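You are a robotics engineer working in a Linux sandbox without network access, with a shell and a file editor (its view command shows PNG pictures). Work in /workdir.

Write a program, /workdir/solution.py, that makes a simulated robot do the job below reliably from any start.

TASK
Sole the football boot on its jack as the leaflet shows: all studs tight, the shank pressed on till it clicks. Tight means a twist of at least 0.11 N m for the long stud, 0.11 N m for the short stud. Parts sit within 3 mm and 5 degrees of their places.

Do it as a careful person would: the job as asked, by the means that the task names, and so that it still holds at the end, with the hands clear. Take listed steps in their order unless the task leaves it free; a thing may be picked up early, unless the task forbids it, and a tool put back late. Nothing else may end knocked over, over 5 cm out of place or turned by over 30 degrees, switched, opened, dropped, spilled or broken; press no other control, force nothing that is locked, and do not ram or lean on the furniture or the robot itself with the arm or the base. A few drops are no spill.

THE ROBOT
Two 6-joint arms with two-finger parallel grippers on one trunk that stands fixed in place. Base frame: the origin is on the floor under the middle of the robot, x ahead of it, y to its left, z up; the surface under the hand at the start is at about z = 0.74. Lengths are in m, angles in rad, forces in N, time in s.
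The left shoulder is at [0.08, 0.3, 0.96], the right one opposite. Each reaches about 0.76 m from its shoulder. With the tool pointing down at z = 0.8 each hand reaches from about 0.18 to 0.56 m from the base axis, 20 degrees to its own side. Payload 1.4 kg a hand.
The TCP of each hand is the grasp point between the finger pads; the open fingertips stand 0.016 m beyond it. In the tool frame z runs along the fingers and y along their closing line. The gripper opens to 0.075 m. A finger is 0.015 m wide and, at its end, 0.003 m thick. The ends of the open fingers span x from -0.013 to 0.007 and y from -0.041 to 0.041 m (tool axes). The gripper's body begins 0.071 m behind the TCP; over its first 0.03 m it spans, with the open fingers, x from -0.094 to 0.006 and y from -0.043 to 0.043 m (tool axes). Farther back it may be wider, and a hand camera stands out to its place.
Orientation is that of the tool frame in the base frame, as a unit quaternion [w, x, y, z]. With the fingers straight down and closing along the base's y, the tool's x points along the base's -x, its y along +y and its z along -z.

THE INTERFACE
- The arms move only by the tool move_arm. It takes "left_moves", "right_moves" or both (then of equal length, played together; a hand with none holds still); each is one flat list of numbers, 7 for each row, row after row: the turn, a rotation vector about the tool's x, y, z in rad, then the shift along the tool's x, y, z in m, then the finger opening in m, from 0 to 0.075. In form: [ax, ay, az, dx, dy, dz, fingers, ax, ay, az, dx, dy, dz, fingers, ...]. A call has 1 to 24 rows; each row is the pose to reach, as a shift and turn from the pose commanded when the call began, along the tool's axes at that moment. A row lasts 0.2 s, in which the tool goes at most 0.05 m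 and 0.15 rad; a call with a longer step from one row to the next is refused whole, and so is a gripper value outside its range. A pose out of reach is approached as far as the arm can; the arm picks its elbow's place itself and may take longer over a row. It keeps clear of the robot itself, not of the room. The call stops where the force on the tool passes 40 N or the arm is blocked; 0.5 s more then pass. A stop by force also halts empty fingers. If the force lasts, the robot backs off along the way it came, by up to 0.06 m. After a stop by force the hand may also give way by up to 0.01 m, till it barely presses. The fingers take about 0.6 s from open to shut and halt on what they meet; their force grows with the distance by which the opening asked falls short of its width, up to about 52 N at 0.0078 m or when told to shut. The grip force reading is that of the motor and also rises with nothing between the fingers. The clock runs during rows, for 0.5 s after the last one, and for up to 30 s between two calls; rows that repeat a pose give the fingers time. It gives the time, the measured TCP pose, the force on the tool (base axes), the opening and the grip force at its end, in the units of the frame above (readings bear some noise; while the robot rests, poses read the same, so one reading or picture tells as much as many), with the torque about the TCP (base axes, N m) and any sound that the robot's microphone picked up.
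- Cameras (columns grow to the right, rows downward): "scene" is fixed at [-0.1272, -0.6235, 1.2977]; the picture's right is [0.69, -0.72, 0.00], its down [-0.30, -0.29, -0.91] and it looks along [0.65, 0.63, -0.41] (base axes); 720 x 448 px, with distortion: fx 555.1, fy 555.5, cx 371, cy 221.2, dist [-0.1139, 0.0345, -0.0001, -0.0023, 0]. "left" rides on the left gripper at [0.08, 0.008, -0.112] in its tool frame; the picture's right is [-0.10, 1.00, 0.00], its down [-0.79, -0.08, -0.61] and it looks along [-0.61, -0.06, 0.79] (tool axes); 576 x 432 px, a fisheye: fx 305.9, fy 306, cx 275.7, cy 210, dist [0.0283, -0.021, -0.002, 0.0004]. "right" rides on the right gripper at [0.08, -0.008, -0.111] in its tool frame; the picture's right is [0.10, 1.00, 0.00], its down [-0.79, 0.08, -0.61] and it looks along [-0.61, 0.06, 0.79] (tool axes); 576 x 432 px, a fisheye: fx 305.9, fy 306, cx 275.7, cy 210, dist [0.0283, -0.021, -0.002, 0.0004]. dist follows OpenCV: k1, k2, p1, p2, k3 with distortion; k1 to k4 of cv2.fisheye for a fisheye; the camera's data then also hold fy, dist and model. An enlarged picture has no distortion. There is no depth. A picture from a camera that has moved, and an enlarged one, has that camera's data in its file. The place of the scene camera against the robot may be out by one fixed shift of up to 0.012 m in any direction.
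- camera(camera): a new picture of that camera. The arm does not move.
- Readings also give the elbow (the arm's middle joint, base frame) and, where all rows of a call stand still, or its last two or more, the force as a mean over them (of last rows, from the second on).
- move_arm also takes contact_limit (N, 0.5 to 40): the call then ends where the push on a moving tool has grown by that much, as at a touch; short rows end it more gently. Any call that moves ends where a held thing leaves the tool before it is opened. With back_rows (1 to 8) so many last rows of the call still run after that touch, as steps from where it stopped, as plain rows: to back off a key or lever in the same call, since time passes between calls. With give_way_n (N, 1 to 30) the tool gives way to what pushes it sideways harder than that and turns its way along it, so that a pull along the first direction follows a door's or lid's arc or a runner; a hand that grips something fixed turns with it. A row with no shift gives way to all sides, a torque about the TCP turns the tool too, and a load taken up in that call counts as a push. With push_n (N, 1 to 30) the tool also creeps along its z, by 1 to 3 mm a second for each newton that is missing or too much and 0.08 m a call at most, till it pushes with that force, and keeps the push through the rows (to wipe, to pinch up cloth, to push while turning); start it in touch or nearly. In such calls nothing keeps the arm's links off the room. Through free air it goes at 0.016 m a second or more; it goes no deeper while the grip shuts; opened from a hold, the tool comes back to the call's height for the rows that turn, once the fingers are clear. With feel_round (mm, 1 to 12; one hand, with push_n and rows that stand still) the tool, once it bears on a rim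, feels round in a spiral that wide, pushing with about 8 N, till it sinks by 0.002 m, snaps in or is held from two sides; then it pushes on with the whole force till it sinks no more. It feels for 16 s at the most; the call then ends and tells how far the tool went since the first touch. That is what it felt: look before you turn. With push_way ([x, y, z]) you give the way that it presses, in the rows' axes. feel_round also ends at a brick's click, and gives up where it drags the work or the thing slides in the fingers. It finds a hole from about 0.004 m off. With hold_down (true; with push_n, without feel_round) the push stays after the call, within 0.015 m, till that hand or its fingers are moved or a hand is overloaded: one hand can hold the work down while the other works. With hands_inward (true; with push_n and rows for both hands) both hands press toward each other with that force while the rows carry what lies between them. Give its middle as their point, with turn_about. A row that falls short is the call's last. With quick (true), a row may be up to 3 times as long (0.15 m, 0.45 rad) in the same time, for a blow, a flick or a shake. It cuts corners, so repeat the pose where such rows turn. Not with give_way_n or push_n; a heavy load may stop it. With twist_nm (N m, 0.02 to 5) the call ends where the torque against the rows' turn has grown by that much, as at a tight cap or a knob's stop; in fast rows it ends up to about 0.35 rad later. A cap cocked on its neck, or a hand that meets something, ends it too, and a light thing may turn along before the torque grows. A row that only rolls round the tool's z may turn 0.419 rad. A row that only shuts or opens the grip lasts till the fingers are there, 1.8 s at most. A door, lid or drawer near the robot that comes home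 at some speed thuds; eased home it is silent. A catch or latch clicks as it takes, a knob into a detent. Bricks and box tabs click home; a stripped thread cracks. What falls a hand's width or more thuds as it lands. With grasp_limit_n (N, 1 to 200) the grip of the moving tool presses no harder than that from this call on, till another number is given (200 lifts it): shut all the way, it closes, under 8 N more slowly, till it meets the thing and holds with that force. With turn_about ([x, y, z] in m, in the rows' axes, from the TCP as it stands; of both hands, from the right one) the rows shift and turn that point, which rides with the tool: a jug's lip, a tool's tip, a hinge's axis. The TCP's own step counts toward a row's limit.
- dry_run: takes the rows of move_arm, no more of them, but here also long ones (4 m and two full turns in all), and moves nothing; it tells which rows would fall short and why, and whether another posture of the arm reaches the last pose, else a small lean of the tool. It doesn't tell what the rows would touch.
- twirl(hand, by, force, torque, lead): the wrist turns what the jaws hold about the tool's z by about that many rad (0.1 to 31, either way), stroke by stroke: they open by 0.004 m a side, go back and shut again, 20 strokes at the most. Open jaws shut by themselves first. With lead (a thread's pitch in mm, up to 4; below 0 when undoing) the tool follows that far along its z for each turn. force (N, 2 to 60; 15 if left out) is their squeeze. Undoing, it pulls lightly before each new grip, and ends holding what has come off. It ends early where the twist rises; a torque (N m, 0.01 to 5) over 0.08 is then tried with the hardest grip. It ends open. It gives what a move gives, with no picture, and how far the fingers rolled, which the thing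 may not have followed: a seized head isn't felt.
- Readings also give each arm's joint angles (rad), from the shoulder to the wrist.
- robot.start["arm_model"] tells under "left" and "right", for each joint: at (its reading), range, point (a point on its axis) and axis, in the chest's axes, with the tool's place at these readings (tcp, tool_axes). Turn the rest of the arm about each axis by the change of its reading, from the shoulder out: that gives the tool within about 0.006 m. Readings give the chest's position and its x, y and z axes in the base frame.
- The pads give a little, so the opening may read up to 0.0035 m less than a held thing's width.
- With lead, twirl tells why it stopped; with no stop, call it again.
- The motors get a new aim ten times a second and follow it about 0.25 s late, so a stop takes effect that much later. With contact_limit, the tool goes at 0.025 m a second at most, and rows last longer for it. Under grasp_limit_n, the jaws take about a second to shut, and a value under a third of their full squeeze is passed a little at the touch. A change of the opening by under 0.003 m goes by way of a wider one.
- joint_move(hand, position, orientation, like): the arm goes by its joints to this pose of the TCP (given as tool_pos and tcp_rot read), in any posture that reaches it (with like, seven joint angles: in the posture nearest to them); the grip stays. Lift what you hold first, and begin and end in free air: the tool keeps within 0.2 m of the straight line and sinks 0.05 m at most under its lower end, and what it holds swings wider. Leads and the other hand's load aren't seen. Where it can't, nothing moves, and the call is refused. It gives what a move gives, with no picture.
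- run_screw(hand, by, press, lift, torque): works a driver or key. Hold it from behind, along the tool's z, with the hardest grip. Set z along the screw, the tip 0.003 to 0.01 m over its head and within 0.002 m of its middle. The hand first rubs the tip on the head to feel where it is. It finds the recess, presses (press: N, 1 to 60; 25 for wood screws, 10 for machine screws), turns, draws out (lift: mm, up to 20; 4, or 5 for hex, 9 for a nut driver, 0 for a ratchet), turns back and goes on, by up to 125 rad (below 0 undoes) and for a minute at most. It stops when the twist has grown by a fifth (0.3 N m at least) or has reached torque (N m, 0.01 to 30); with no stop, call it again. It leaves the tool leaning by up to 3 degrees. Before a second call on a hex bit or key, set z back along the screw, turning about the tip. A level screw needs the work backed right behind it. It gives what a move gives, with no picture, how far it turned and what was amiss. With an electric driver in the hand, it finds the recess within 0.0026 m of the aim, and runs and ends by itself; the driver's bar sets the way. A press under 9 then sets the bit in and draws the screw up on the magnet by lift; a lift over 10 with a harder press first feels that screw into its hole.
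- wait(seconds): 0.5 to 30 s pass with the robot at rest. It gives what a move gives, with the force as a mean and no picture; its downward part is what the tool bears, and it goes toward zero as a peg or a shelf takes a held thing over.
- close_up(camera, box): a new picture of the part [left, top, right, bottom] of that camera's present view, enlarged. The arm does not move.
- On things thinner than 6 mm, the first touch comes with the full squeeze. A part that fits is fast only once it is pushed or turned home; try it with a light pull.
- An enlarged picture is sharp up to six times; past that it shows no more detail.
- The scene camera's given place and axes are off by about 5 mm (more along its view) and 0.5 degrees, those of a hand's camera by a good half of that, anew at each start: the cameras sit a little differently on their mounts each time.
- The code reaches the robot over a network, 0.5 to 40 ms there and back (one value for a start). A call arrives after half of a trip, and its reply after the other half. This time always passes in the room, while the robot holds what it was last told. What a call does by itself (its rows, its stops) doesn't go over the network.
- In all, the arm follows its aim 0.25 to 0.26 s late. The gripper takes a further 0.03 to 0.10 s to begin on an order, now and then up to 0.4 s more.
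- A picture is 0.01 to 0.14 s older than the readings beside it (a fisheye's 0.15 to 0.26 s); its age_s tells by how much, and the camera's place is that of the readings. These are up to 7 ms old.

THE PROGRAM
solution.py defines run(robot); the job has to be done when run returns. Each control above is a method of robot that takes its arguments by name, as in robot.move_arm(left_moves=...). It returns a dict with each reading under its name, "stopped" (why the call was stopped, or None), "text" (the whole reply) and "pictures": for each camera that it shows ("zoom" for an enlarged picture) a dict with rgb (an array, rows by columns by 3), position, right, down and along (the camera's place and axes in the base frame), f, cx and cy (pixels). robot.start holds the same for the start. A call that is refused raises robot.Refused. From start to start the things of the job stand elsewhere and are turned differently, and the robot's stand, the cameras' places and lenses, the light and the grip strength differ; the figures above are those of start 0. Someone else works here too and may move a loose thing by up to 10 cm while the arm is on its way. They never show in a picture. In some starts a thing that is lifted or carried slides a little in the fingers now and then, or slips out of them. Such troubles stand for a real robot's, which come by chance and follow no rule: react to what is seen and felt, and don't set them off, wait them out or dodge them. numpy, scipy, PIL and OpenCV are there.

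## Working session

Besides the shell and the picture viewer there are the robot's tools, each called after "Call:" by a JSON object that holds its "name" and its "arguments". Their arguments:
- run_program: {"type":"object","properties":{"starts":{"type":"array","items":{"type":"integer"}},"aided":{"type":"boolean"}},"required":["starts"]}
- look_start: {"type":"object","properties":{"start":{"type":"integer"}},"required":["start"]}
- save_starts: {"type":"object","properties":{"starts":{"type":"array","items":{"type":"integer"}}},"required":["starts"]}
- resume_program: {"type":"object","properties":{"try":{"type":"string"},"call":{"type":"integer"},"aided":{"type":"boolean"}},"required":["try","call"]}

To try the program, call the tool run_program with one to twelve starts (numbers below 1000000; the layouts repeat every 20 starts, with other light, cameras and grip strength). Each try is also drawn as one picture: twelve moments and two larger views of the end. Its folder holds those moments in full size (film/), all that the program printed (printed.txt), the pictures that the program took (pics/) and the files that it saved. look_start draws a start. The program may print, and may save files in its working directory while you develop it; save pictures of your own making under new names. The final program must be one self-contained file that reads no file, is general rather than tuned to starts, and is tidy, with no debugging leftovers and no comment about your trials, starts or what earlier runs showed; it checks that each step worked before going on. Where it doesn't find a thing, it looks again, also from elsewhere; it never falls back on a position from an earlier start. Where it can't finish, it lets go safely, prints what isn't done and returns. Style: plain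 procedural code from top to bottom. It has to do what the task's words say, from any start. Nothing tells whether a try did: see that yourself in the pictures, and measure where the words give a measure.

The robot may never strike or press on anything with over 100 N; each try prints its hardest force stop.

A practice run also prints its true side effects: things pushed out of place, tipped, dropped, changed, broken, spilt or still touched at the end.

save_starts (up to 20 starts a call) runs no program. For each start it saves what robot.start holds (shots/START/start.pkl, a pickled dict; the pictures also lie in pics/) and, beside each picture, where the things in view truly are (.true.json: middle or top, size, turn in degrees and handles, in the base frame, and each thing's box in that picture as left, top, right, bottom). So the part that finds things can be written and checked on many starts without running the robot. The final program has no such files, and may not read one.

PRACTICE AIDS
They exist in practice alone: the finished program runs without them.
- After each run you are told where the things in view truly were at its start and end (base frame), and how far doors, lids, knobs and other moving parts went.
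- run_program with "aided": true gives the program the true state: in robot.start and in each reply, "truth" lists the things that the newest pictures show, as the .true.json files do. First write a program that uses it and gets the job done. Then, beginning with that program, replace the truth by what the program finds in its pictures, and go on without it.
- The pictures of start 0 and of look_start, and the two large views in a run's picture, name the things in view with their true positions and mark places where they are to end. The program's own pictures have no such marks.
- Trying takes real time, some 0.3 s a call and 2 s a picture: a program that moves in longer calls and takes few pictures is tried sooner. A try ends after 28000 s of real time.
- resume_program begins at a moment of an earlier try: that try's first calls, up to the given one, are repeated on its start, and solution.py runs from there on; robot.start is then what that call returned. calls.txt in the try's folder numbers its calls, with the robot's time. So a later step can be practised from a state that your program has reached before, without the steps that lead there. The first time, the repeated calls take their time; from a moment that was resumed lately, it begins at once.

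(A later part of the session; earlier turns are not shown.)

```bash
cd /workdir; cat src/a_core.py src/b_cam.py
```

```text
import re
from itertools import product

import numpy as np
import cv2
from scipy import ndimage as ndi
from scipy.interpolate import CubicSpline
from scipy.spatial.transform import Rotation

HANDS = ("left", "right")
OTHER = {"left": "right", "right": "left"}
SIDE = {"left": 1, "right": -1}
JOINTS = [0, 1, 3, 4, 5, 6]          # the third entry of the readings is no joint
OPEN = 0.075
S = {}                               # robot, newest readings, commands, calibration


class Failed(Exception):
    """A step that could not be done."""


class Slipped(Failed):
    """A carried thing has left the fingers."""


# ---------------------------------------------------------------- poses

def rot(v):
    return cv2.Rodrigues(np.asarray(v, float))[0]


def rotvec(R):
    return Rotation.from_matrix(R).as_rotvec()


def frame(R=np.eye(3), t=(0, 0, 0)):
    T = np.eye(4)
    T[:3, :3], T[:3, 3] = R, t
    return T


def shift(x=0.0, y=0.0, z=0.0):
    return frame(t=(x, y, z))


def spin(degrees):
    return frame(rot([0, 0, np.radians(degrees)]))


def inv(T):
    return frame(T[:3, :3].T, -T[:3, :3].T @ T[:3, 3])


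def apply(T, X):
    return np.asarray(X, float) @ T[:3, :3].T + T[:3, 3]


def unit(v):
    return v / np.maximum(np.linalg.norm(v, axis=-1, keepdims=True), 1e-12)


def heading(T):
    return np.degrees(np.arctan2(T[1, 0], T[0, 0]))


def gap(A, B):
    """Shift and turn that lead from pose A to pose B, in the outer axes."""
    return np.r_[B[:3, 3] - A[:3, 3], rotvec(B[:3, :3] @ A[:3, :3].T)]


def nudge(T, d):
    return frame(rot(d[3:]) @ T[:3, :3], T[:3, 3] + d[:3])


def upright(W, X):
    """Frame at the point X of a thing, with the thing's up and the base's heading."""
    return W @ shift(*X) @ spin(-heading(W))


def leaning(yaw, lean):
    """Tool axes with the fingers down, leaning forward (degrees) towards the heading yaw."""
    return spin(yaw) @ frame(rot([0, -np.radians(lean), 0]) @ np.diag([-1.0, 1.0, -1.0]))


def tool_at(point, yaw, lean):
    return shift(*point) @ leaning(yaw, lean)


CORNER = np.array([0.006, 0, 0.0157])     # the lowest point of the leaning fingers, in the tool's axes
CAMERA = np.array([0.08, 0, -0.1115])


def corner_at(point, yaw, lean):
    return tool_at(point, yaw, lean) @ shift(*-CORNER)


def viewing(point, yaw, elevation, distance):
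    """Tool pose whose camera sees the point from this side and height, clear of the fingers."""
    away = spin(yaw)[:3, :3] @ rot([0, np.radians(elevation), 0]) @ [-distance, 0, 0]
    return tool_at(np.asarray(point) + away, yaw, 70 - elevation) @ shift(*-CAMERA)


# ---------------------------------------------------------------- arm model

def forward(hand, q):
    """Tool pose and Jacobian at these six joint angles."""
    m = S["arm"][hand]
    R, t, axes, points = np.eye(3), np.zeros(3), [], []
    for angle, i in zip(q, JOINTS):
        a, p = np.array(m["axis"][i]), np.array(m["point"][i])
        axes.append(R @ a)
        points.append(R @ p + t)
        turn = rot(a * (angle - m["at"][i]))
        t, R = t + R @ (p - turn @ p), R @ turn
    tcp = R @ m["tcp"] + t
    C = S["chest"][:3, :3]
    J = np.c_[np.cross(axes, tcp - np.array(points)) @ C.T, np.array(axes) @ C.T].T
    return S["chest"] @ frame(R @ np.array(m["tool_axes"]).T, tcp), J


def solve(hand, T, q=None):
    """Joint angles for a pose, and the least room left to a joint's end (below 0: out of reach)."""
    m = S["arm"][hand]
    low, high = np.array(m["range"])[JOINTS].T
    low[2] = 0.35                    # keeps the elbow bent
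    if q is None:
        q = np.array(m["at"])[JOINTS]
        x, y, _ = apply(inv(S["chest"]), T[:3, 3]) - m["point"][0]
        q[0] = np.arctan2(y, x) * m["axis"][0][2]
    weight = np.array([1, 1, 1, 0.3, 0.3, 0.3])
    for _ in range(30):
        here, J = forward(hand, q)
        e, J = gap(here, T) * weight, J * weight[:, None]
        if np.linalg.norm(e) < 1e-4:
            return q, np.minimum(q - low, high - q).min()
        step = J.T @ np.linalg.solve(J @ J.T + 1e-4 * np.eye(6), e)
        q = np.clip(q + step * min(1, 0.4 / np.abs(step).max()), low, high)
    return q, -np.linalg.norm(e)


def room(hand, T):
    return solve(hand, T)[1]


def bearing(hand, point):
    """Heading in degrees from the hand's shoulder to a point."""
    x, y, _ = point - apply(S["chest"], S["arm"][hand]["point"][0])
    return np.degrees(np.arctan2(y, x))


# ---------------------------------------------------------------- readings and moves

def tool(hand):
    w, x, y, z = S["read"][hand + "_tcp_rot"]
    return frame(Rotation.from_quat([x, y, z, w]).as_matrix(), S["read"][hand + "_tool_pos"])


def joints(hand):
    return np.array(S["read"][hand + "_joint angles"])[JOINTS]


def width(hand):
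    return S["read"][hand + "_gripper_width"]


def begin(robot):
    start = robot.start
    S.update(robot=robot, read=start, arm=start["arm_model"], lens={}, mount={}, eye={}, boot={}, empty=list(range(6)))
    S["chest"] = frame(np.array(start["chest axes"]).T, start["chest position"])
    S["aim"] = {hand: tool(hand) for hand in HANDS}
    S["opening"] = {hand: min(width(hand), OPEN) for hand in HANDS}
    for name, picture in start["pictures"].items():
        S["lens"][name] = {k: v for k, v in picture.items() if k != "rgb"}


def play(hand, poses, opening=None, **options):
    """Sends a row for each pose, with one finger opening or one for each. False if the robot ended the move early."""
    openings = np.broadcast_to(S["opening"][hand] if opening is None else opening, len(poses))
    for first in range(0, len(poses), 24):
        base, rows = inv(S["aim"][hand]), []
        for T, opening in zip(poses[first:first + 24], openings[first:]):
            D = base @ T
            rows += [*rotvec(D[:3, :3]), *D[:3, 3], opening]
        S["read"] = S["robot"].move_arm(**{hand + "_moves": [float(v) for v in rows]}, **options)
        carrying = opening == 0 == S["opening"][hand]
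        S["aim"][hand], S["opening"][hand] = T, opening
        trace(hand, options)  # DEV
        short = re.search(r"\(row (\d+):.*?short by ([\d.]+) m and ([\d.]+) rad", S["read"]["text"])
        if "commanded pose is now the measured one" in S["read"]["text"]:
            S["aim"][hand] = tool(hand)
        elif short:                  # the call has ended at that row, as near to it as the arm reaches
            T = poses[first + int(short[1]) - 1]
            d = gap(T, tool(hand))
            S["aim"][hand] = nudge(T, np.r_[unit(d[:3]) * float(short[2]), unit(d[3:]) * float(short[3])])
        if carrying and width(hand) < 0.004:
            raise Slipped(f"a part has slipped out of the {hand} hand")
        if short or S["read"]["stopped"]:
            return False
    return True


def line(A, B, step=0.035, turn=0.13):
    """Poses from A (left out) to B on a straight way."""
    d = gap(A, B)
    n = int(max(1, np.ceil(np.linalg.norm(d[:3]) / step), np.ceil(np.linalg.norm(d[3:]) / turn)))
    return [nudge(A, d * k / n) for k in range(1, n + 1)]


def go(hand, T, opening=None, step=0.035, rest=1, **options):
    return play(hand, line(S["aim"][hand], T, step) + [T] * rest, opening, **options)


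def lift(hand, height, step=0.01, rest=0):
    return go(hand, shift(z=height) @ S["aim"][hand], step=step, rest=rest)


def touch_down(hand, depth):
    """Goes slowly down until the tool is held up, by this much at most, and eases off."""
    lags = []
    for step in range(int(np.ceil(depth / 0.009))):
        if not lift(hand, -0.009, 0.003):
            return
        lags.append(gap(S["aim"][hand], tool(hand))[2])
        if step > 0 and lags[-1] - lags[-2] > 0.005:
            lift(hand, lags[-1] - min(lags[-3:]), 0.004)
            return


def fingers(hand, opening):
    play(hand, [S["aim"][hand]] * 2, opening)


def pause(seconds=0.5):
    S["read"] = S["robot"].wait(seconds=seconds)


SLACK = np.array([0.024, 0.024, 0.026, 0.026, 0.028, 0.028])     # rad: what takes up a joint's friction and play
RUN_UP = 0.016


def run_up(hand, T):
    """The step back from above T after which every joint turns as it does on the way down."""
    J = forward(hand, solve(hand, T, joints(hand))[0])[1]
    up = np.linalg.solve(J, [0, 0, RUN_UP, 0, 0, 0])
    back = J @ (np.sign(up) * np.maximum(np.abs(up), SLACK) - up)
    back[2] = max(back[2], 0)
    return back


def come_down(hand, T, back):
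    """Comes to the command T from above, by way of the step back, so that the joints' friction always acts alike."""
    way = [nudge(shift(z=RUN_UP * part) @ T, back * part ** 2) for part in (1, 0.8, 0.6, 0.4, 0.2, 0.07, 0, 0, 0, 0)]
    risen = S["aim"][hand].copy()
    risen[2, 3] = max(risen[2, 3], T[2, 3] + 0.7 * RUN_UP)
    first = line(S["aim"][hand], risen) if risen[2, 3] > S["aim"][hand][2, 3] else []
    return play(hand, first + line(risen, way[0]) + way[1:])


def corrected(hand, T):
    """The command that brings the reading to T, if the arm trails it as it does now."""
    return nudge(T, gap(tool(hand), S["aim"][hand]))


def steer(hand, target, within, above=0.0, tries=7):
    """Looks and corrects until the tool stands at target(), the pose that a new picture calls for.

    within is the miss that may remain, level and upright. The tool keeps this far above the pose
    until it is in line. Returns its step back, or None if it fails.
    """
    back = None
    for attempt in range(tries + 1):
        T = target()
        if T is None:
            return None
        miss = gap(tool(hand), T)
        print("   miss", np.round(miss * 1000, 1))  # DEV
        error = max(np.linalg.norm(miss[:2]) / within[0], abs(miss[2]) / within[1], np.linalg.norm(miss[3:]) / 0.03)
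        if back is None:
            back = run_up(hand, T)
        elif error < (1 if attempt < tries - 2 else 1.5):
            return back
        elif np.linalg.norm(miss[:2]) < 0.004:
            above = 0
        if attempt > 1 and np.linalg.norm(miss[:3]) < 0.004:
            T = nudge(tool(hand), 0.65 * miss)
        if attempt < tries and not come_down(hand, corrected(hand, shift(z=above) @ T), back):
            return None
    return None


# ---------------------------------------------------------------- cameras

def project(lens, X):
    """Pixels of points given in the camera's axes."""
    X = np.asarray(X, float)
    if lens.get("model") == "fisheye":
        r = np.maximum(np.linalg.norm(X[..., :2], axis=-1, keepdims=True), 1e-12)
        a, k = np.arctan2(r, X[..., 2:]), lens["dist"]
        x = X[..., :2] / r * a * np.polyval([k[3], k[2], k[1], k[0], 1], a * a)
    else:
        x = X[..., :2] / np.maximum(X[..., 2:], 1e-6)
        if lens.get("model") == "radial":
            k, r2 = lens["dist"], np.minimum((x * x).sum(-1, keepdims=True), 4)
            x = x * np.polyval([k[4], k[1], k[0], 1], r2)
    return x * [lens["f"], lens.get("fy", lens["f"])] + [lens["cx"], lens["cy"]] - 0.5


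def rays(lens, uv):
    """Unit rays in the camera's axes through these pixels."""
    x = (np.asarray(uv, float) + 0.5 - [lens["cx"], lens["cy"]]) / [lens["f"], lens.get("fy", lens["f"])]
    if lens.get("model") != "fisheye":
        return unit(np.concatenate([x, np.ones_like(x[..., :1])], -1))
    r, k = np.linalg.norm(x, axis=-1, keepdims=True), lens["dist"]
    a = r
    for _ in range(8):
        a = r / np.polyval([k[3], k[2], k[1], k[0], 1], a * a)
    return np.concatenate([unit(x) * np.sin(a), np.cos(a)], -1)


def stated_pose(picture):
    U, _, V = np.linalg.svd(np.array([picture["right"], picture["down"], picture["along"]]).T)
    return frame(U @ V, picture["position"])


LIGHT, YELLOW, WARM, RED = range(4)


def develop(picture, camera):
    """Adds the camera's pose and the colour layers that edges are sought in."""
    r, g, b = cv2.split(picture["rgb"].astype(np.float32))
    layers = [0.3 * r + 0.59 * g + 0.11 * b, np.minimum(r, g) - b, r - b, r - np.maximum(g, b)]
    picture = dict(picture, camera=camera, T=stated_pose(picture),
                   layers=[cv2.GaussianBlur(a, (0, 0), 0.7) for a in layers])
    if camera in S["eye"]:
        picture["tool"] = picture["T"] @ inv(S["mount"][camera])
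        picture["T"] = picture["tool"] @ S["eye"][camera]
        picture["width"] = width(camera)
    return picture


def look(camera):
    picture = develop(S["robot"].camera(camera=camera)["pictures"][camera], camera)
    keep(picture)  # DEV
    return picture


def zoom(hand, point, radius):
    """Enlarged picture of the hand's camera round a point."""
    lens = S["lens"][hand]
    X = apply(inv(tool(hand) @ S["eye"][hand]), point)
    half = np.clip(lens["f"] * radius / np.linalg.norm(X), 40, 150)
    u, v = np.clip(project(lens, X), half, np.array(lens["size"]) - half)
    box = [int(round(a)) for a in (u - half, v - half, u + half, v + half)]
    picture = develop(S["robot"].close_up(camera=hand, box=box)["pictures"]["zoom"], hand)
    keep(picture)  # DEV
    return picture


def pixels(picture, X):
    return project(picture, apply(inv(picture["T"]), X))


def sample(layer, uv):
    return ndi.map_coordinates(layer, [uv[..., 1], uv[..., 0]], order=1, mode="nearest")


def on_level(picture, uv, z):
    """Points at height z that are seen at these pixels."""
    d, eye = rays(picture, uv) @ picture["T"][:3, :3].T, picture["T"][:3, 3]
    return eye + d * ((z - eye[2]) / np.minimum(d[..., 2:], -1e-3))


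# ---------------------------------------------------------------- fitting outlines to pictures
# An outline is an array with one row for each edge point: place (3), tangent (3), outward
# direction (3), colour layer, and the sign of that layer's outward change (0: either).

def outline(X, tangent, outward, layer, sign):
    n = len(X)
    return np.c_[X, unit(np.broadcast_to(tangent, (n, 3))), np.broadcast_to(outward, (n, 3)),
                 np.full(n, layer), np.full(n, sign)]


def segment(a, b, n, outward, layer, sign):
    a, b = np.array(a, float), np.array(b, float)
    return outline(np.linspace(a, b, n), b - a, np.array(outward, float), layer, sign)


def arc(centre, radius, towards, span, layer, sign, n=9):
    """The part of a level circle that lies within span degrees of a direction."""
    a = np.arctan2(towards[1], towards[0]) + np.radians(np.linspace(-span, span, n))
    u = np.c_[np.cos(a), np.sin(a), 0 * a]
    return outline(centre + radius * u, np.cross([0, 0, 1], u), u, layer, sign)


def silhouette(centre, profile, eye, layer, sign, n=24):
    """Outline of an upright, convex turned body; the profile lists (radius, height)."""
    profile = np.asarray(profile)
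    view = unit(centre + np.array([0, 0, profile[:, 1].mean()]) - eye)
    across = unit(np.cross(view, [0, 0, 1]))
    a = (np.arange(n)[:, None] + 0.5) * 2 * np.pi / n
    out = np.cos(a) * across + np.sin(a) * np.cross(view, across)
    k = (np.linalg.norm(out[:, :2], axis=1)[:, None] * profile[:, 0] + out[:, 2:] * profile[:, 1]).argmax(1)
    X = centre + np.c_[unit(out[:, :2]) * profile[k, :1], profile[k, 1]]
    return outline(X, np.cross(view, out), out, layer, sign)


def moved(T, O):
    return np.c_[apply(T, O[:, :3]), O[:, 3:6] @ T[:3, :3].T, O[:, 6:9] @ T[:3, :3].T, O[:, 9:]]


def drawn(picture, O):
    """Pixels and outward pixel normals of an outline given in the base frame."""
    at = pixels(picture, O[:, :3])
    t = unit(pixels(picture, O[:, :3] + 1e-4 * O[:, 3:6]) - at)
    n = np.c_[t[:, 1], -t[:, 0]]
    side = (n * (pixels(picture, O[:, :3] + 1e-4 * O[:, 6:9]) - at)).sum(1)
    return at, n * np.where(side < 0, -1, 1)[:, None]


def find_edges(picture, O, reach, hidden=None):
    """For each point: whether it is in view, whether an edge lies within reach pixels, that edge, its normal."""
    at, n = drawn(picture, O)
    offsets = np.arange(-reach - 1, reach + 1.01, 0.5)
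    uv = at[:, None] + n[:, None] * offsets[:, None]
    rows, columns = picture["rgb"].shape[:2]
    in_view = ((uv > 1) & (uv < [columns - 2, rows - 2])).all((1, 2))
    in_view &= apply(inv(picture["T"]), O[:, :3])[:, 2] > 0.01
    if hidden is not None:
        in_view &= sample(hidden, at) == 0
    profile = np.zeros(uv.shape[:2])
    for layer in set(O[:, 9]):
        profile[O[:, 9] == layer] = sample(picture["layers"][int(layer)], uv[O[:, 9] == layer])
    slope = profile[:, 2:] - profile[:, :-2]
    slope = np.where(O[:, 10:] == 0, np.abs(slope), slope * O[:, 10:])
    peak = (slope[:, 1:-1] >= slope[:, 2:]) & (slope[:, 1:-1] > slope[:, :-2])
    score = peak * slope[:, 1:-1] * np.exp(-0.5 * (offsets[2:-2] / reach) ** 2)
    i, j = np.arange(len(O)), score.argmax(1)
    a, b, c = slope[i, j], slope[i, j + 1], slope[i, j + 2]
    d = offsets[j + 2] + 0.25 * np.clip((a - c) / np.minimum(a - 2 * b + c, -1e-6), -2, 2)
    return in_view, in_view & (score.max(1) > 2), at + n * d[:, None], n


def adjust(found, W, start, slack, tolerance):
    """Least-squares pose from (picture, points, pixels, normals); tolerance is in fisheye pixels."""
    prior = np.diag(1 / np.array(slack) ** 2)
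    for _ in range(4):
        rows, misses = [], []
        for picture, X, edge, n in found:
            scale = np.sqrt(picture["f"] / 300)
            at = pixels(picture, apply(W, X))
            g = np.stack([((pixels(picture, apply(W, X + e)) - at) * n).sum(1) * 1e5 for e in np.eye(3) * 1e-5], 1)
            rows.append(np.c_[g, np.cross(X, g)] / scale)
            misses.append(((edge - at) * n).sum(1) / scale)
        A, miss = np.vstack(rows), np.concatenate(misses)
        weighted = A.T / (1 + (miss / tolerance) ** 2)
        H = weighted @ A + prior
        W = W @ nudge(np.eye(4), np.linalg.solve(H, weighted @ miss - prior @ gap(np.eye(4), inv(start) @ W)))
    return W, miss, np.linalg.inv(H)


FREE = (0.02, 0.02, 0.02, 0.1, 0.1, 0.1)
LEVEL = (0.02, 0.02, 0.02, 0.05, 0.05, 0.1)
NEAR = (0.004, 0.004, 0.004, 0.015, 0.015, 0.015)


def fit(pictures, W, model, reaches=(6, 4, 3, 2, 2), slack=FREE, hide=None):
    """Moves the pose W until the outline model(eye) lies on the pictures' edges.

    slack is how far W may be off, along and about its own axes. Returns the pose, the share of
    the visible points that found their edge, and the pose's covariance in its own axes.
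    """
    start = W
    hidden = [hide(p) if hide else None for p in pictures]
    for reach in reaches:
        found, seen = [], 0
        for picture, mask in zip(pictures, hidden):
            O = model(apply(inv(W), picture["T"][:3, 3]))
            in_view, ok, edge, n = find_edges(picture, moved(W, O), np.ceil(reach * np.sqrt(picture["f"] / 300)), mask)
            found.append((picture, O[ok, :3], edge[ok], n[ok]))
            seen += in_view.sum()
        W, miss, spread = adjust(found, W, start, slack, 0.25 * reach)
    return W, (np.abs(miss) < 1).sum() / max(seen, 12), spread


def contrast(picture, O, steps, side, hide=None):
    """How well an outline lies on edges after each of these pixel steps; side is half an edge's breadth."""
    at, n = drawn(picture, O)
    seen = ((at > 0) & (at < picture["rgb"].shape[1::-1])).all(1)
    if hide:
        seen &= sample(hide(picture), at) == 0
    score = np.zeros(len(steps))
    for layer in set(O[seen, 9]):
        k = seen & (O[:, 9] == layer)
        image, uv = picture["layers"][int(layer)], at[k] + steps[:, None]
        rise = sample(image, uv + side * n[k]) - sample(image, uv - side * n[k])
        score += np.tanh(np.where(O[k, 10] == 0, np.abs(rise), rise * O[k, 10]) / 25).sum(1)
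    return score


def slide(picture, W, model, span, hide=None):
    """Shifts W across the line of sight, by up to span fisheye pixels, to where its outline has most contrast."""
    O = moved(W, model(apply(inv(W), picture["T"][:3, 3])))
    grid = np.linspace(-span, span, 25) * picture["f"] / 300
    steps = np.stack(np.meshgrid(grid, grid), -1).reshape(-1, 2)
    step = steps[contrast(picture, O, steps, max(1.5, grid[1] - grid[0]), hide).argmax()]
    middle = O[:, :3].mean(0)
    away = np.linalg.norm(middle - picture["T"][:3, 3])
    return shift(*apply(picture["T"], rays(picture, pixels(picture, middle) + step) * away) - middle) @ W


def seen_from(W, picture):
    """The picture with its camera's pose given in the frame W."""
    return dict(picture, T=inv(W) @ picture["T"], tool=inv(W) @ picture["tool"])


def fit_points(picture, W, X, uv, slack=FREE):
    """Moves the pose W until its points X are seen at the pixels uv."""
    found = [(picture, X, uv, np.tile(n, (len(X), 1))) for n in np.eye(2)]
    return adjust(found, W, W, slack, 20)[0]


def match_pattern(points, pattern, within):
    """Pairs (pattern index, point index) of the best match of a flat pattern among points."""
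    p, m = points[:, 0] + 1j * points[:, 1], pattern[:, 0] + 1j * pattern[:, 1]
    (i, j), (a, b) = np.nonzero(~np.eye(len(p), dtype=bool)), np.triu_indices(len(m), 1)
    factor = (p[j] - p[i])[:, None] / (m[b] - m[a])
    pair, side = np.nonzero(np.abs(np.abs(factor) - 1) < 0.15)
    if not len(pair):
        return np.zeros((2, 0), int)
    placed = p[i[pair], None] + factor[pair, side, None] * (m - m[a[side], None])
    distance = np.abs(placed[:, :, None] - p)
    best = distance[np.minimum(distance.min(2), within).sum(1).argmin()]
    near = np.nonzero(best.min(1) < within)[0]
    return np.array([near, best.argmin(1)[near]])


# ---------------------------------------------------------------- the fingers in their own camera

def finger_outline(opening):
    one = np.vstack([segment((0.006, 0.0027, 0.0135), (0.006, 0.00545, -0.002), 10, (0, 1, 0), LIGHT, 1),
                     segment((0.00535, 0.0014, 0.0155), (0.00535, 0.0026, 0.0155), 5, (1, 0, 0), LIGHT, 1),
                     segment((0.004, 0.0003, 0.016), (-0.002, 0.0003, 0.016), 5, (0, -1, 0), LIGHT, 1),
                     segment((-0.005, -0.00055, 0.012), (-0.022, -0.00065, -0.01), 10, (0, -1, 0), LIGHT, 1)])
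    one[:, 1] += opening / 2
    return np.vstack([one, one * [1, -1, 1, 1, -1, 1, 1, -1, 1, 1, 1]])


def see_fingers(picture):
    """Shift of the open fingers against their stated place in the camera, and how well they were seen."""
    O = finger_outline(picture["width"])
    steps = np.stack(np.meshgrid(np.arange(-20, 21), np.arange(-20, 21)), -1).reshape(-1, 1, 2)
    light = np.log(picture["layers"][LIGHT] + 10)
    away = apply(picture["tool"], [0, 0, 0.016]) - picture["T"][:3, 3]
    guesses = []
    for depth in np.linspace(-0.015, 0.015, 11):
        W = shift(*unit(away) * depth) @ picture["tool"]
        at, n = drawn(picture, moved(W, O))
        rise = sample(light, at + steps + 1.5 * n) - sample(light, at + steps - 1.5 * n)
        score = np.clip(rise, -0.25, 0.25).sum(1)
        across = picture["T"][:3, :2] @ steps[score.argmax(), 0] * np.linalg.norm(away) / picture["f"]
        guesses.append((score.max(), shift(*across) @ W))
    guess = max(guesses, key=lambda g: g[0])[1]
    W, share, _ = fit([picture], guess, lambda eye: O, (4, 3, 2, 2), (0.01, 0.01, 0.01, 1e-5, 1e-5, 1e-5))
    return (inv(picture["tool"]) @ W)[:3, 3], share


def paint(mask, picture, X, margin):
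    """Marks the convex hull of some points in a mask."""
    uv = cv2.convexHull(np.clip(pixels(picture, X), -4000, 4000).round().astype(np.int32))
    cv2.fillConvexPoly(mask, uv, 1)
    cv2.polylines(mask, [uv], True, 1, int(2 * margin * np.sqrt(picture["f"] / 300)))


FINGER = [[(0.006, 0, 0.016), (0.006, 0.003, 0.016), (-0.003, 0, 0.016), (0.006, 0.0065, -0.006),
           (0.006, -0.0005, -0.006), (-0.02, -0.0005, -0.006)],
          [(0.006, 0.0065, -0.006), (0.006, 0, -0.006), (-0.02, -0.0005, -0.006), (0.006, 0.016, -0.04),
           (0.006, 0, -0.04), (-0.046, 0, -0.04), (0.006, 0.021, -0.062), (-0.062, 0, -0.062)]]


def hand_mask(picture):
    """Pixels that the camera's own hand covers."""
    mask = np.zeros(picture["rgb"].shape[:2], np.uint8)
    if "tool" in picture:
        for side in (-1, 1):
            for part in FINGER:
                X = (np.array(part) + [0, picture["width"] / 2, 0]) * [1, side, 1]
                paint(mask, picture, apply(picture["tool"], X), 3)
        body = [(x, y, z) for x, z in ((-0.09, -0.058), (0.0, -0.062), (0.012, -0.085), (0.0, -0.13))
                for y in np.linspace(-0.055, 0.055, 5)]
        paint(mask, picture, apply(picture["tool"], body), 3)
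    return mask


def track(picture, W, model, span=24, slack=FREE, hide=hand_mask, rough=None):
    """Pose of a thing that is expected near W, and the share of its outline that was found.

    rough is the part of the outline that shows from afar and is not mistaken for its neighbour; it is fitted first.
    """
    rough = rough or model
    W, rough_share, _ = fit([picture], slide(picture, W, rough, span, hide), rough, (9, 6, 4, 3, 2), slack, hide)
    W, share, _ = fit([picture], W, model, (3, 2, 2), slack, hide)
    share = max(share, rough_share)
    if VERB[0] > 1: print("  track", picture["camera"], model.__name__, ypr(W), round(share, 2))  # DEV
    return W, share


def plan_view(picture, level, centre, half, step):
    """The picture as seen from above on a level square: colours, which of them are known, and their places."""
    grid = np.arange(-half, half, step)
    X = np.dstack([*np.meshgrid(centre[0] + grid, centre[1] + grid), np.full((len(grid),) * 2, level)])
    u, v = cv2.split(pixels(picture, X).astype(np.float32))
    clear = (hand_mask(picture) == 0) & (picture["rgb"].max(2) > 3)
    known = cv2.remap(clear.astype(np.uint8), u, v, cv2.INTER_NEAREST) > 0
    known &= apply(inv(picture["T"]), X)[..., 2] > 0.02
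    return cv2.remap(picture["rgb"], u, v, cv2.INTER_LINEAR), known, X


def find_shape(picture, coloured, polygon, level, step, centre=None, half=0.4):
    """Level pose at which a flat shape best covers its colour, and a score of up to 1."""
    if centre is None:
        centre = apply(picture["T"], [0, 0, 0.15])
    rgb, known, X = plan_view(picture, level, centre, half, step)
    evidence = (np.where(coloured(rgb), 1, -1) * known).astype(np.float32)
    n = int(np.linalg.norm(polygon, axis=1).max() / step) + 5
    best = (-1, np.eye(4))
    for yaw in range(0, 360, 4):
        inside = np.zeros((2 * n + 1, 2 * n + 1), np.float32)
        cv2.fillPoly(inside, [np.round(16 * (apply(spin(yaw), polygon)[:, :2] / step + n)).astype(np.int32)], 1, shift=4)
        border = cv2.dilate(inside, cv2.getStructuringElement(cv2.MORPH_ELLIPSE, (9, 9))) - inside
        scores = cv2.filter2D(evidence, -1, inside / inside.sum() - border / border.sum(), borderType=cv2.BORDER_CONSTANT)
        _, score, _, (column, row) = cv2.minMaxLoc(scores)
        if score / 2 > best[0]:
            best = (score / 2, shift(*X[row, column]) @ spin(yaw))
    return best[1], best[0]


def locate(picture, coloured, polygon, model, level, step, least=0.6):
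    """Pose of a flat thing that lies anywhere near this height, or None."""
    best = (least, None)
    for z in (0, -0.014, 0.014):
        W, score = find_shape(picture, coloured, polygon, level + z, step)
        if score > 0.3:
            W, share, spread = fit([picture], W, model, (14, 10, 7, 5, 3, 2, 2), LEVEL, hand_mask)
            if VERB[0] or z == 0: print(" locate", model.__name__, ypr(W), round(score, 2), round(share, 2), np.sqrt(np.diag(spread)[:3].max()))  # DEV
            if share > best[0] and np.diag(spread)[:3].max() < 0.004 ** 2:
                best = (share, W)
        if best[0] > 0.93:
            break
    return best[1]


def calibrate(hand):
    """Finds where the hand's camera truly sits against the open fingers; they need a plain ground behind them."""
    best, start = (0, np.zeros(3)), S["aim"][hand]
    for x, y in ((0, 0), (-0.05, 0.06), (-0.08, -0.05), (-0.1, 0.13), (0, 0.13)):
        if x or y:
            go(hand, shift(x, y * SIDE[hand], 0.03) @ start, OPEN, rest=3)
        picture = look(hand)
        S["lens"][hand]["size"] = picture["rgb"].shape[1::-1]
        S["mount"][hand] = S["eye"][hand] = inv(tool(hand)) @ stated_pose(picture)
        offset, share = see_fingers(develop(picture, hand))
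        print("fingers", hand, np.round(offset * 1000, 1), share)  # DEV
        best = max(best, (share, offset), key=lambda b: b[0])
        if share > 0.86:
            break
    if best[0] < 0.7:
        raise Failed(f"the {hand} camera does not see its fingers")
    S["eye"][hand] = shift(*-best[1]) @ S["mount"][hand]
```

```bash
cd /workdir; cat src/c_boot.py src/d_plate.py src/e_holder.py src/f_stud.py src/g_shank.py src/h_way.py
```

```text
# ---------------------------------------------------------------- the boot and its plate
# Both share one frame: x from heel to toe, z up, the origin amid the plate's upper face.

SOCKETS = np.array([[-97.9, 23.35, 0], [-97.9, -16.4, 0], [33.75, 30.05, 0], [33.75, -24.9, 0],
                    [89.55, 21.0, 0], [89.55, -26.8, 0]]) * 1e-3
SOCKET_PROFILE = np.array([[5.7, -5.7], [5.7, -1.9], [5.3, -0.9], [4.3, -0.5]]) * 1e-3
UP = np.array([0, 0, 1.0])


def socket_outline(eye):
    return np.vstack([part for c in SOCKETS for part in
                      (silhouette(c, SOCKET_PROFILE, eye, YELLOW, -1), arc(c - 0.0006 * UP, 0.00275, eye - c, 170, LIGHT, 1, 18))])


def placed(X, Y):
    """Level pose that brings the points X near the points Y."""
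    turn = np.angle(np.vdot((X - X.mean(0)) @ [1, 1j, 0], (Y - Y.mean(0)) @ [1, 1j, 0]), deg=True)
    return shift(*Y.mean(0)) @ spin(turn) @ shift(*-X.mean(0))


def find_sockets(picture, level):
    """Pose of the bare boot from its brass sockets, or None."""
    brass = picture["layers"][YELLOW] > np.maximum(12, 0.24 * picture["rgb"][..., 0])
    _, _, stats, centres = cv2.connectedComponentsWithStats(brass.astype(np.uint8))
    size = 0.0114 * picture["f"] / np.linalg.norm(on_level(picture, centres, level) - picture["T"][:3, 3], axis=1)
    extent = stats[:, 2:4].max(1) / size
    centres = centres[(extent > 0.5) & (extent < 1.8) & (stats[:, 4] > 0.12 * size ** 2) & (size > 6)][:30]
    for z in level + np.array([0, -0.012, 0.012, -0.024, 0.024]):
        points = on_level(picture, centres, z)
        which, blob = match_pattern(points, SOCKETS, 0.009)
        if len(which) >= 5:
            W = fit_points(picture, placed(SOCKETS[which], points[blob]), SOCKETS[which] - 0.0025 * UP, centres[blob])
            W, share, _ = fit([picture], W, socket_outline, (3, 2, 2), hide=hand_mask)
            if share > 0.4:
                return W
    return None


PLATE_EDGE = np.array([
    (-139.6, 2.8), (-135.8, -11.0), (-125.7, -20.8), (-112.8, -25.6), (-99.4, -27.7), (-86.0, -28.0),
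    (-72.5, -26.8), (-59.3, -24.5), (-46.2, -21.6), (-33.0, -19.5), (-20.0, -20.0), (-7.4, -23.5),
    (4.5, -28.9), (16.4, -35.0), (29.1, -40.1), (42.6, -42.6), (56.1, -43.8), (69.4, -45.0),
    (83.1, -44.4), (96.5, -42.5), (109.7, -39.8), (122.6, -35.0), (133.3, -26.8), (138.9, -15.6),
    (139.0, -4.4), (135.1, 6.2), (128.3, 15.8), (118.9, 23.6), (107.8, 30.1), (96.0, 35.4),
    (83.7, 40.0), (71.4, 43.4), (58.6, 45.0), (45.1, 46.2), (32.2, 46.8), (19.2, 45.4),
    (6.2, 42.7), (-7.0, 39.9), (-20.4, 37.9), (-33.8, 36.1), (-47.3, 35.2), (-60.8, 35.1),
    (-74.2, 35.2), (-87.5, 35.3), (-100.7, 34.6), (-113.9, 32.3), (-126.6, 27.2), (-136.3, 16.9)]) * 1e-3
STRIPES = np.array([(54.67, -36.8, 38.6), (61.65, -37.5, 38.0), (68.63, -38.1, 37.3),
                    (111.48, -32.3, 21.0), (118.45, -29.7, 16.3)]) * 1e-3       # x, and y of both ends
PEGS = np.array([[-51.0, 8.75, 0], [-9.0, 8.75, 0]]) * 1e-3


def ring(corners, n):
    """Points and outward directions along a smooth closed curve through these corners."""
    k = np.arange(len(corners) + 1)
    curve = CubicSpline(k, np.c_[corners, 0 * k[1:]][k % len(corners)], bc_type="periodic")
    at = np.arange(n) * len(corners) / n
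    return curve(at), unit(np.cross(curve(at, 1), UP))


def slab(X, out, thickness, rounding, eye, layer, sign):
    """Outline of a flat thing: its upper edge, or the lower one where the side faces the eye."""
    tangent = np.cross(UP, out)
    normal = unit(np.cross(tangent, eye - X))
    normal *= np.sign((normal * out).sum(1))[:, None]
    depth = np.where(((eye - X) * out).sum(1) > 0, thickness - rounding, rounding)
    return outline(X - np.outer(depth, UP) + rounding * (normal - out), tangent, normal, layer, sign)


PLATE_RING = ring(PLATE_EDGE, 160)
STRIPE_EDGES = np.vstack([part for x, low, high in STRIPES for s, end in ((-1, low), (1, high)) for part in (
    segment((x + s * 0.00118, low + 0.002, 1e-4), (x + s * 0.00118, high - 0.002, 1e-4), 10, (s, 0, 0), LIGHT, 1),
    segment((x - 0.0003, end, 1e-4), (x + 0.0003, end, 1e-4), 2, (0, s, 0), LIGHT, 1))])


def plate_rim(eye):
    return slab(*PLATE_RING, 0.0058, 0.001, eye, YELLOW, -1)


def plate_outline(eye):
    holes = [arc(c - 0.0003 * UP, 0.0067, eye - c, 75, YELLOW, 1) for c in SOCKETS[S["empty"]]]
    return np.vstack([plate_rim(eye), STRIPE_EDGES] + holes)


def sole_outline(eye):
    """The plate on the boot, where the far sides of its holes show as well."""
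    holes = [arc(c - 0.0005 * UP, 0.00666, c - eye, 85, LIGHT, 1) for c in SOCKETS[S["empty"]]]
    return np.vstack([plate_outline(eye)] + holes)


def bore_outline(eye):
    """A socket that looks through the plate, about its own middle."""
    return np.vstack([arc(-0.00063 * UP, 0.00277, eye, 100, LIGHT, 1, 16), arc(-0.0008 * UP, 0.0053, -eye, 80, RED, -1, 16)])


def is_yellow(rgb):
    r, g, b = np.moveaxis(rgb.astype(float), -1, 0)
    return (np.minimum(r, g) - b > 0.4 * r + 4) & (g > 0.72 * r)


def find_plate(picture, level):
    """Pose of the plate near this height, or None."""
    return locate(picture, is_yellow, PLATE_RING[0], plate_outline, level, 0.004)


# ---------------------------------------------------------------- the stud holder
# Its frame lies amid the upper face, x along the long side.

def rounded(length, breadth, radius, n):
    """Points and outward directions round a rectangle with rounded corners."""
    X, out = [], []
    for k in range(4):
        turn = spin(90 * k)[:3, :3]
        a, b = np.array([length, breadth] if k % 2 == 0 else [breadth, length]) / 2 - radius
        side = np.linspace(-b, b, int(n * b / (length + breadth)) + 2)[1:-1]
        arc = np.linspace(0, np.pi / 2, int(2 * n * radius / (length + breadth)) + 2)[1:]
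        u = np.vstack([np.tile([1.0, 0, 0], (len(side), 1)), np.c_[np.cos(arc), np.sin(arc), 0 * arc]])
        centres = np.c_[np.full(len(u), a), np.r_[side, np.full(len(arc), b)], np.zeros(len(u))]
        X.append((centres + radius * u) @ turn.T)
        out.append(u @ turn.T)
    return np.vstack(X), np.vstack(out)


HOLDER_RING = rounded(0.15, 0.1, 0.004, 140)
HOLDER_THICK = 0.014
PLACES = np.array([(x, y, 0) for y in (-0.025, 0.025) for x in (-0.05, 0, 0.05)])


def holder_outline(eye):
    return slab(*HOLDER_RING, HOLDER_THICK, 0, eye, WARM, -1)


def is_wood(rgb):
    r, g, b = np.moveaxis(rgb.astype(float), -1, 0)
    return (r - b > 0.3 * r + 4) & (g > 0.5 * r) & (g < 0.85 * r)


def find_holder(picture, level):
    return locate(picture, is_wood, HOLDER_RING[0], holder_outline, level, 0.004, 0.7)


def studs_on(picture, H):
    """Colour and place of each stud that stands on the holder, or None if the hand hides a place."""
    patch = np.array(list(product((-0.003, 0, 0.003), (-0.003, 0, 0.003), (0.008, 0.011))))
    hidden, studs = hand_mask(picture).astype(float), []
    for X in PLACES:
        uv = pixels(picture, apply(H, X + patch))
        if sample(hidden, uv).mean() > 0.3 or not ((uv > 0) & (uv < hidden.shape[::-1])).all():
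            return None
        rgb = np.stack([sample(c, uv) for c in cv2.split(picture["rgb"].astype(np.float32))], 1)
        if np.mean(rgb[:, 1] < 0.45 * rgb[:, 0]) > 0.5:
            studs.append(("red", apply(H, X)))
        elif np.mean(rgb[:, 2] > 0.72 * rgb[:, 0]) > 0.4:
            studs.append(("silver", apply(H, X)))
    return studs


# ---------------------------------------------------------------- the studs
# A stud's frame lies amid its seat, z along its axis; the threaded spigot hangs below.

SPIGOT = 0.006


def find_spigot(picture):
    """The grey spigot before the yellow plate, in a picture whose camera is given in a socket's frame.

    Returns the level direction across the line of sight, its offset that way, its height, and how clear it is.
    """
    across = unit(np.cross(UP, picture["T"][:3, 3]))
    sides, heights = np.arange(-110, 111) * 1e-4, np.arange(-8, 17) * 2.5e-4
    uv = pixels(picture, sides[:, None] * across + heights[:, None, None] * UP)
    r, b = (sample(picture["rgb"][..., c].astype(float), uv) for c in (0, 2))
    warmth = np.clip((r - b) / (r + 8), 0.1, 0.65)
    inside, flank = ndi.uniform_filter(warmth, (6, 41)), ndi.uniform_filter(warmth, (6, 13))
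    score = np.minimum(flank[:, 7:-69], flank[:, 69:-7]) - inside[:, 38:-38]
    row, column = np.unravel_index(score.argmax(), score.shape)
    return across[:2], sides[column + 38], heights[row], score.max()


def spigot_place(pictures):
    """Level offset and height of the spigot's visible part against the socket's bore, or None."""
    across, sides, heights, scores = map(np.array, zip(*map(find_spigot, pictures)))
    print("  spigot", np.round(sides * 1000, 1), np.round(heights * 1000, 1), np.round(scores, 2))  # DEV
    if scores.min() < 0.12:
        return None
    return np.r_[np.linalg.lstsq(across, sides, rcond=None)[0], heights.mean()]


# ---------------------------------------------------------------- the shank
# Its frame lies amid the upper face, x along the long side.

SHANK_RING = rounded(0.0692, 0.021, 0.009, 70)
SHANK_THICK = 0.008
SHANK_HOLES = np.array([[-0.021, 0, 0], [0.021, 0, 0]])


def shank_rim(eye):
    return slab(*SHANK_RING, SHANK_THICK, 0.0005, eye, LIGHT, 1)


def shank_outline(eye):
    return np.vstack([shank_rim(eye)] + [arc(c, 0.003, eye - c, 160, LIGHT, 1, 12) for c in SHANK_HOLES])


def is_dark(rgb):
    light = rgb.max(2)
    return light < 0.6 * np.median(light[light > 3])


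def find_shank(picture, level):
    return locate(picture, is_dark, SHANK_RING[0], shank_outline, level, 0.002, 0.7)


# ---------------------------------------------------------------- ways, searches and grips

TABLE = 0.74
CAMERA_HULL = np.array([*product((0.05, 0.092), (-0.02, 0.02), (-0.1, -0.13))])
PALM_HULL = np.array([*product((0.006, -0.04), (-0.045, 0.045), [-0.03]),
                      *product((0.006, -0.044, -0.094), (-0.05, 0, 0.05), (-0.071, -0.1)),
                      *product((-0.01, -0.044, -0.08), (-0.035, 0, 0.035), (-0.14, -0.18, -0.22)), *CAMERA_HULL])
HULL = np.array([*product([0.006], (-0.041, 0, 0.041), [0.016]), *PALM_HULL])


def clearance(hand, T, hull=HULL):
    """How far the hand at this pose stays from the boot and its studs."""
    W = S["boot"].get(hand, S["boot"].get(OTHER[hand]))
    if W is None:
        return 1.0
    X = apply(inv(W) @ T, hull)
    edge, out = (a[::4, :2] for a in PLATE_RING)
    nearest = np.linalg.norm(X[:, None, :2] - edge, axis=2).argmin(1)
    beside = ((X[:, :2] - edge[nearest]) * out[nearest]).sum(1)
    return np.maximum(beside - 0.008, X[:, 2] - 0.019).min()


def off_holder(X):
    """How far these points stay from the stud holder."""
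    X = apply(inv(S["holder"]), X)
    return np.maximum((np.abs(X[:, :2]) - [0.075, 0.05]).max(1), X[:, 2]).min()


def below(hand):
    """Where a thing that leaves the hand comes down: on the boot or on the table."""
    T, W = tool(hand), S["boot"][hand]
    over_boot = clearance(hand, shift(z=-1) @ T, np.zeros((1, 3))) < 0
    return np.r_[T[:2, 3], W[2, 3] if over_boot else TABLE]


def ease(hand, T):
    """How well the arm can work at this pose beside the boot; below 0 it cannot."""
    return min(room(hand, T) - 0.2, 20 * (clearance(hand, T) - 0.012))


def ease_at(hand, T):
    """The same for a grip, which is approached from above."""
    return min(ease(hand, T), ease(hand, shift(z=0.05) @ T))


def way_round(hand, A, T):
    """Poses from A to T, on a short way that keeps the hand well off the boot."""
    def backed(P, distance, height):
        return shift(*unit(P[:2, 0]) * distance, height) @ P

    def length(corners):
        return np.linalg.norm(np.diff([P[:3, 3] for P in corners], axis=0), axis=1).sum()

    middle = nudge(A, gap(A, T) / 2)
    steps = list(product((0, 0.07, 0.14, 0.21), (0, 0.04, 0.1)))
    routes = [[A, T]] + [[A, shift(-back, 0, up) @ middle, T] for back, up in steps[1:]]
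    routes += [[A] + [backed(A, *a)] * any(a) + [backed(T, *b)] * any(b) + [T] for a, b in product(steps, steps)]
    need = min(0.02, clearance(hand, A), clearance(hand, T)) - 0.006
    best = (np.inf, None)
    for corners in sorted(routes, key=length):
        if length(corners) > best[0]:
            break
        way = [P for a, b in zip(corners, corners[1:]) for P in line(a, b)]
        clear = np.array([clearance(hand, P) for P in way])
        cost = length(corners) + 3 * np.maximum(0.028 - clear, 0).sum()
        if clear.min() >= need and cost < best[0] and all(room(hand, P) > 0.1 for P in corners[1:-1]):
            best = (cost, way)
    if best[1] is None:
        raise Failed(f"the {hand} hand finds no way round the boot")
    return best[1]


def travel(hand, T, opening=None, rise=0.0):
    """Rises, then goes to T; where it is stopped, it tries again from higher up. False if it does not get there."""
    if not rise and np.abs(gap(S["aim"][hand], T)).max() < 1e-4:
        return True
    for attempt in range(3):
        while rise > 0.004 and room(hand, shift(z=rise) @ S["aim"][hand]) < 0.05:
            rise /= 2
        A = shift(z=rise) @ S["aim"][hand]
        first = line(S["aim"][hand], A, 0.02) if rise else []
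        if play(hand, first + way_round(hand, A, T) + [T] * 3, opening) or np.linalg.norm(gap(tool(hand), T)[:3]) < 0.025:
            return True
        rise = 0.05
    return False


def park(hand, rise=0.0):
    travel(hand, tool_at((0.36, 0.33 * SIDE[hand], 0.97), 0, 25), rise=rise)


def search(hand, find, point):
    """What find(picture) gives: looks at the point first, then round about it and from other sides."""
    around = sorted(product((0, -0.1, 0.1), (0, 0.13, -0.13)), key=np.linalg.norm)
    for turn, (x, y) in [(0, around[0]), (-25, around[0]), (25, around[0])] + [(0, step) for step in around[1:]]:
        spot = np.asarray(point) + [x, y, 0]
        for elevation, distance in ((55, 0.28), (45, 0.27), (36, 0.28), (30, 0.33)):
            T = viewing(spot, bearing(hand, spot) + turn, elevation, distance)
            if ease(hand, T) > 0:
                travel(hand, T, OPEN)
                found = find(look(hand))
                if found is not None:
                    return found
                break
    return None


def follow(hand, W, model, rough=None, least=0.6, slack=FREE):
    """Pose in a new picture of a thing that was at W, or None if it is there no more."""
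    W, share = track(look(hand), W, model, slack=slack, rough=rough)
    return W if share > least else None


def take(hand, W, renew, grip, opening, widths, within, hover=0.0):
    """Grips the thing at W and lifts it; grip is the tool's pose in its frame, renew(W) its pose in a new picture.

    Where the fingers have little room, they line up at the height hover and go straight down from there.
    Returns the thing's pose in the tool's axes, or None with the hand open above the place.
    """
    seen = [W]

    def target():
        seen.append(renew(seen[-1]))
        return None if seen[-1] is None else shift(z=hover) @ seen[-1] @ grip

    travel(hand, shift(z=0.04) @ W @ grip, opening)
    if steer(hand, target, within, above=0.012 - 0.7 * hover) is not None:
        if hover:
            lift(hand, gap(tool(hand), seen[-1] @ grip)[2] - 0.001, 0.002, rest=2)
            print("  down", np.round(gap(tool(hand), seen[-1] @ grip) * 1000, 1))  # DEV
        G = inv(tool(hand)) @ seen[-1]
        fingers(hand, 0)
        if widths[0] < width(hand) < widths[1]:
            if target() is not None:
                print("  on closing", fmt(inv(G) @ inv(tool(hand)) @ seen[-1]), width(hand))  # DEV
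                G = inv(tool(hand)) @ seen[-1]
            lift(hand, 0.045)
            return G
        fingers(hand, opening)
    lift(hand, 0.04, 0.02)
    return None
```

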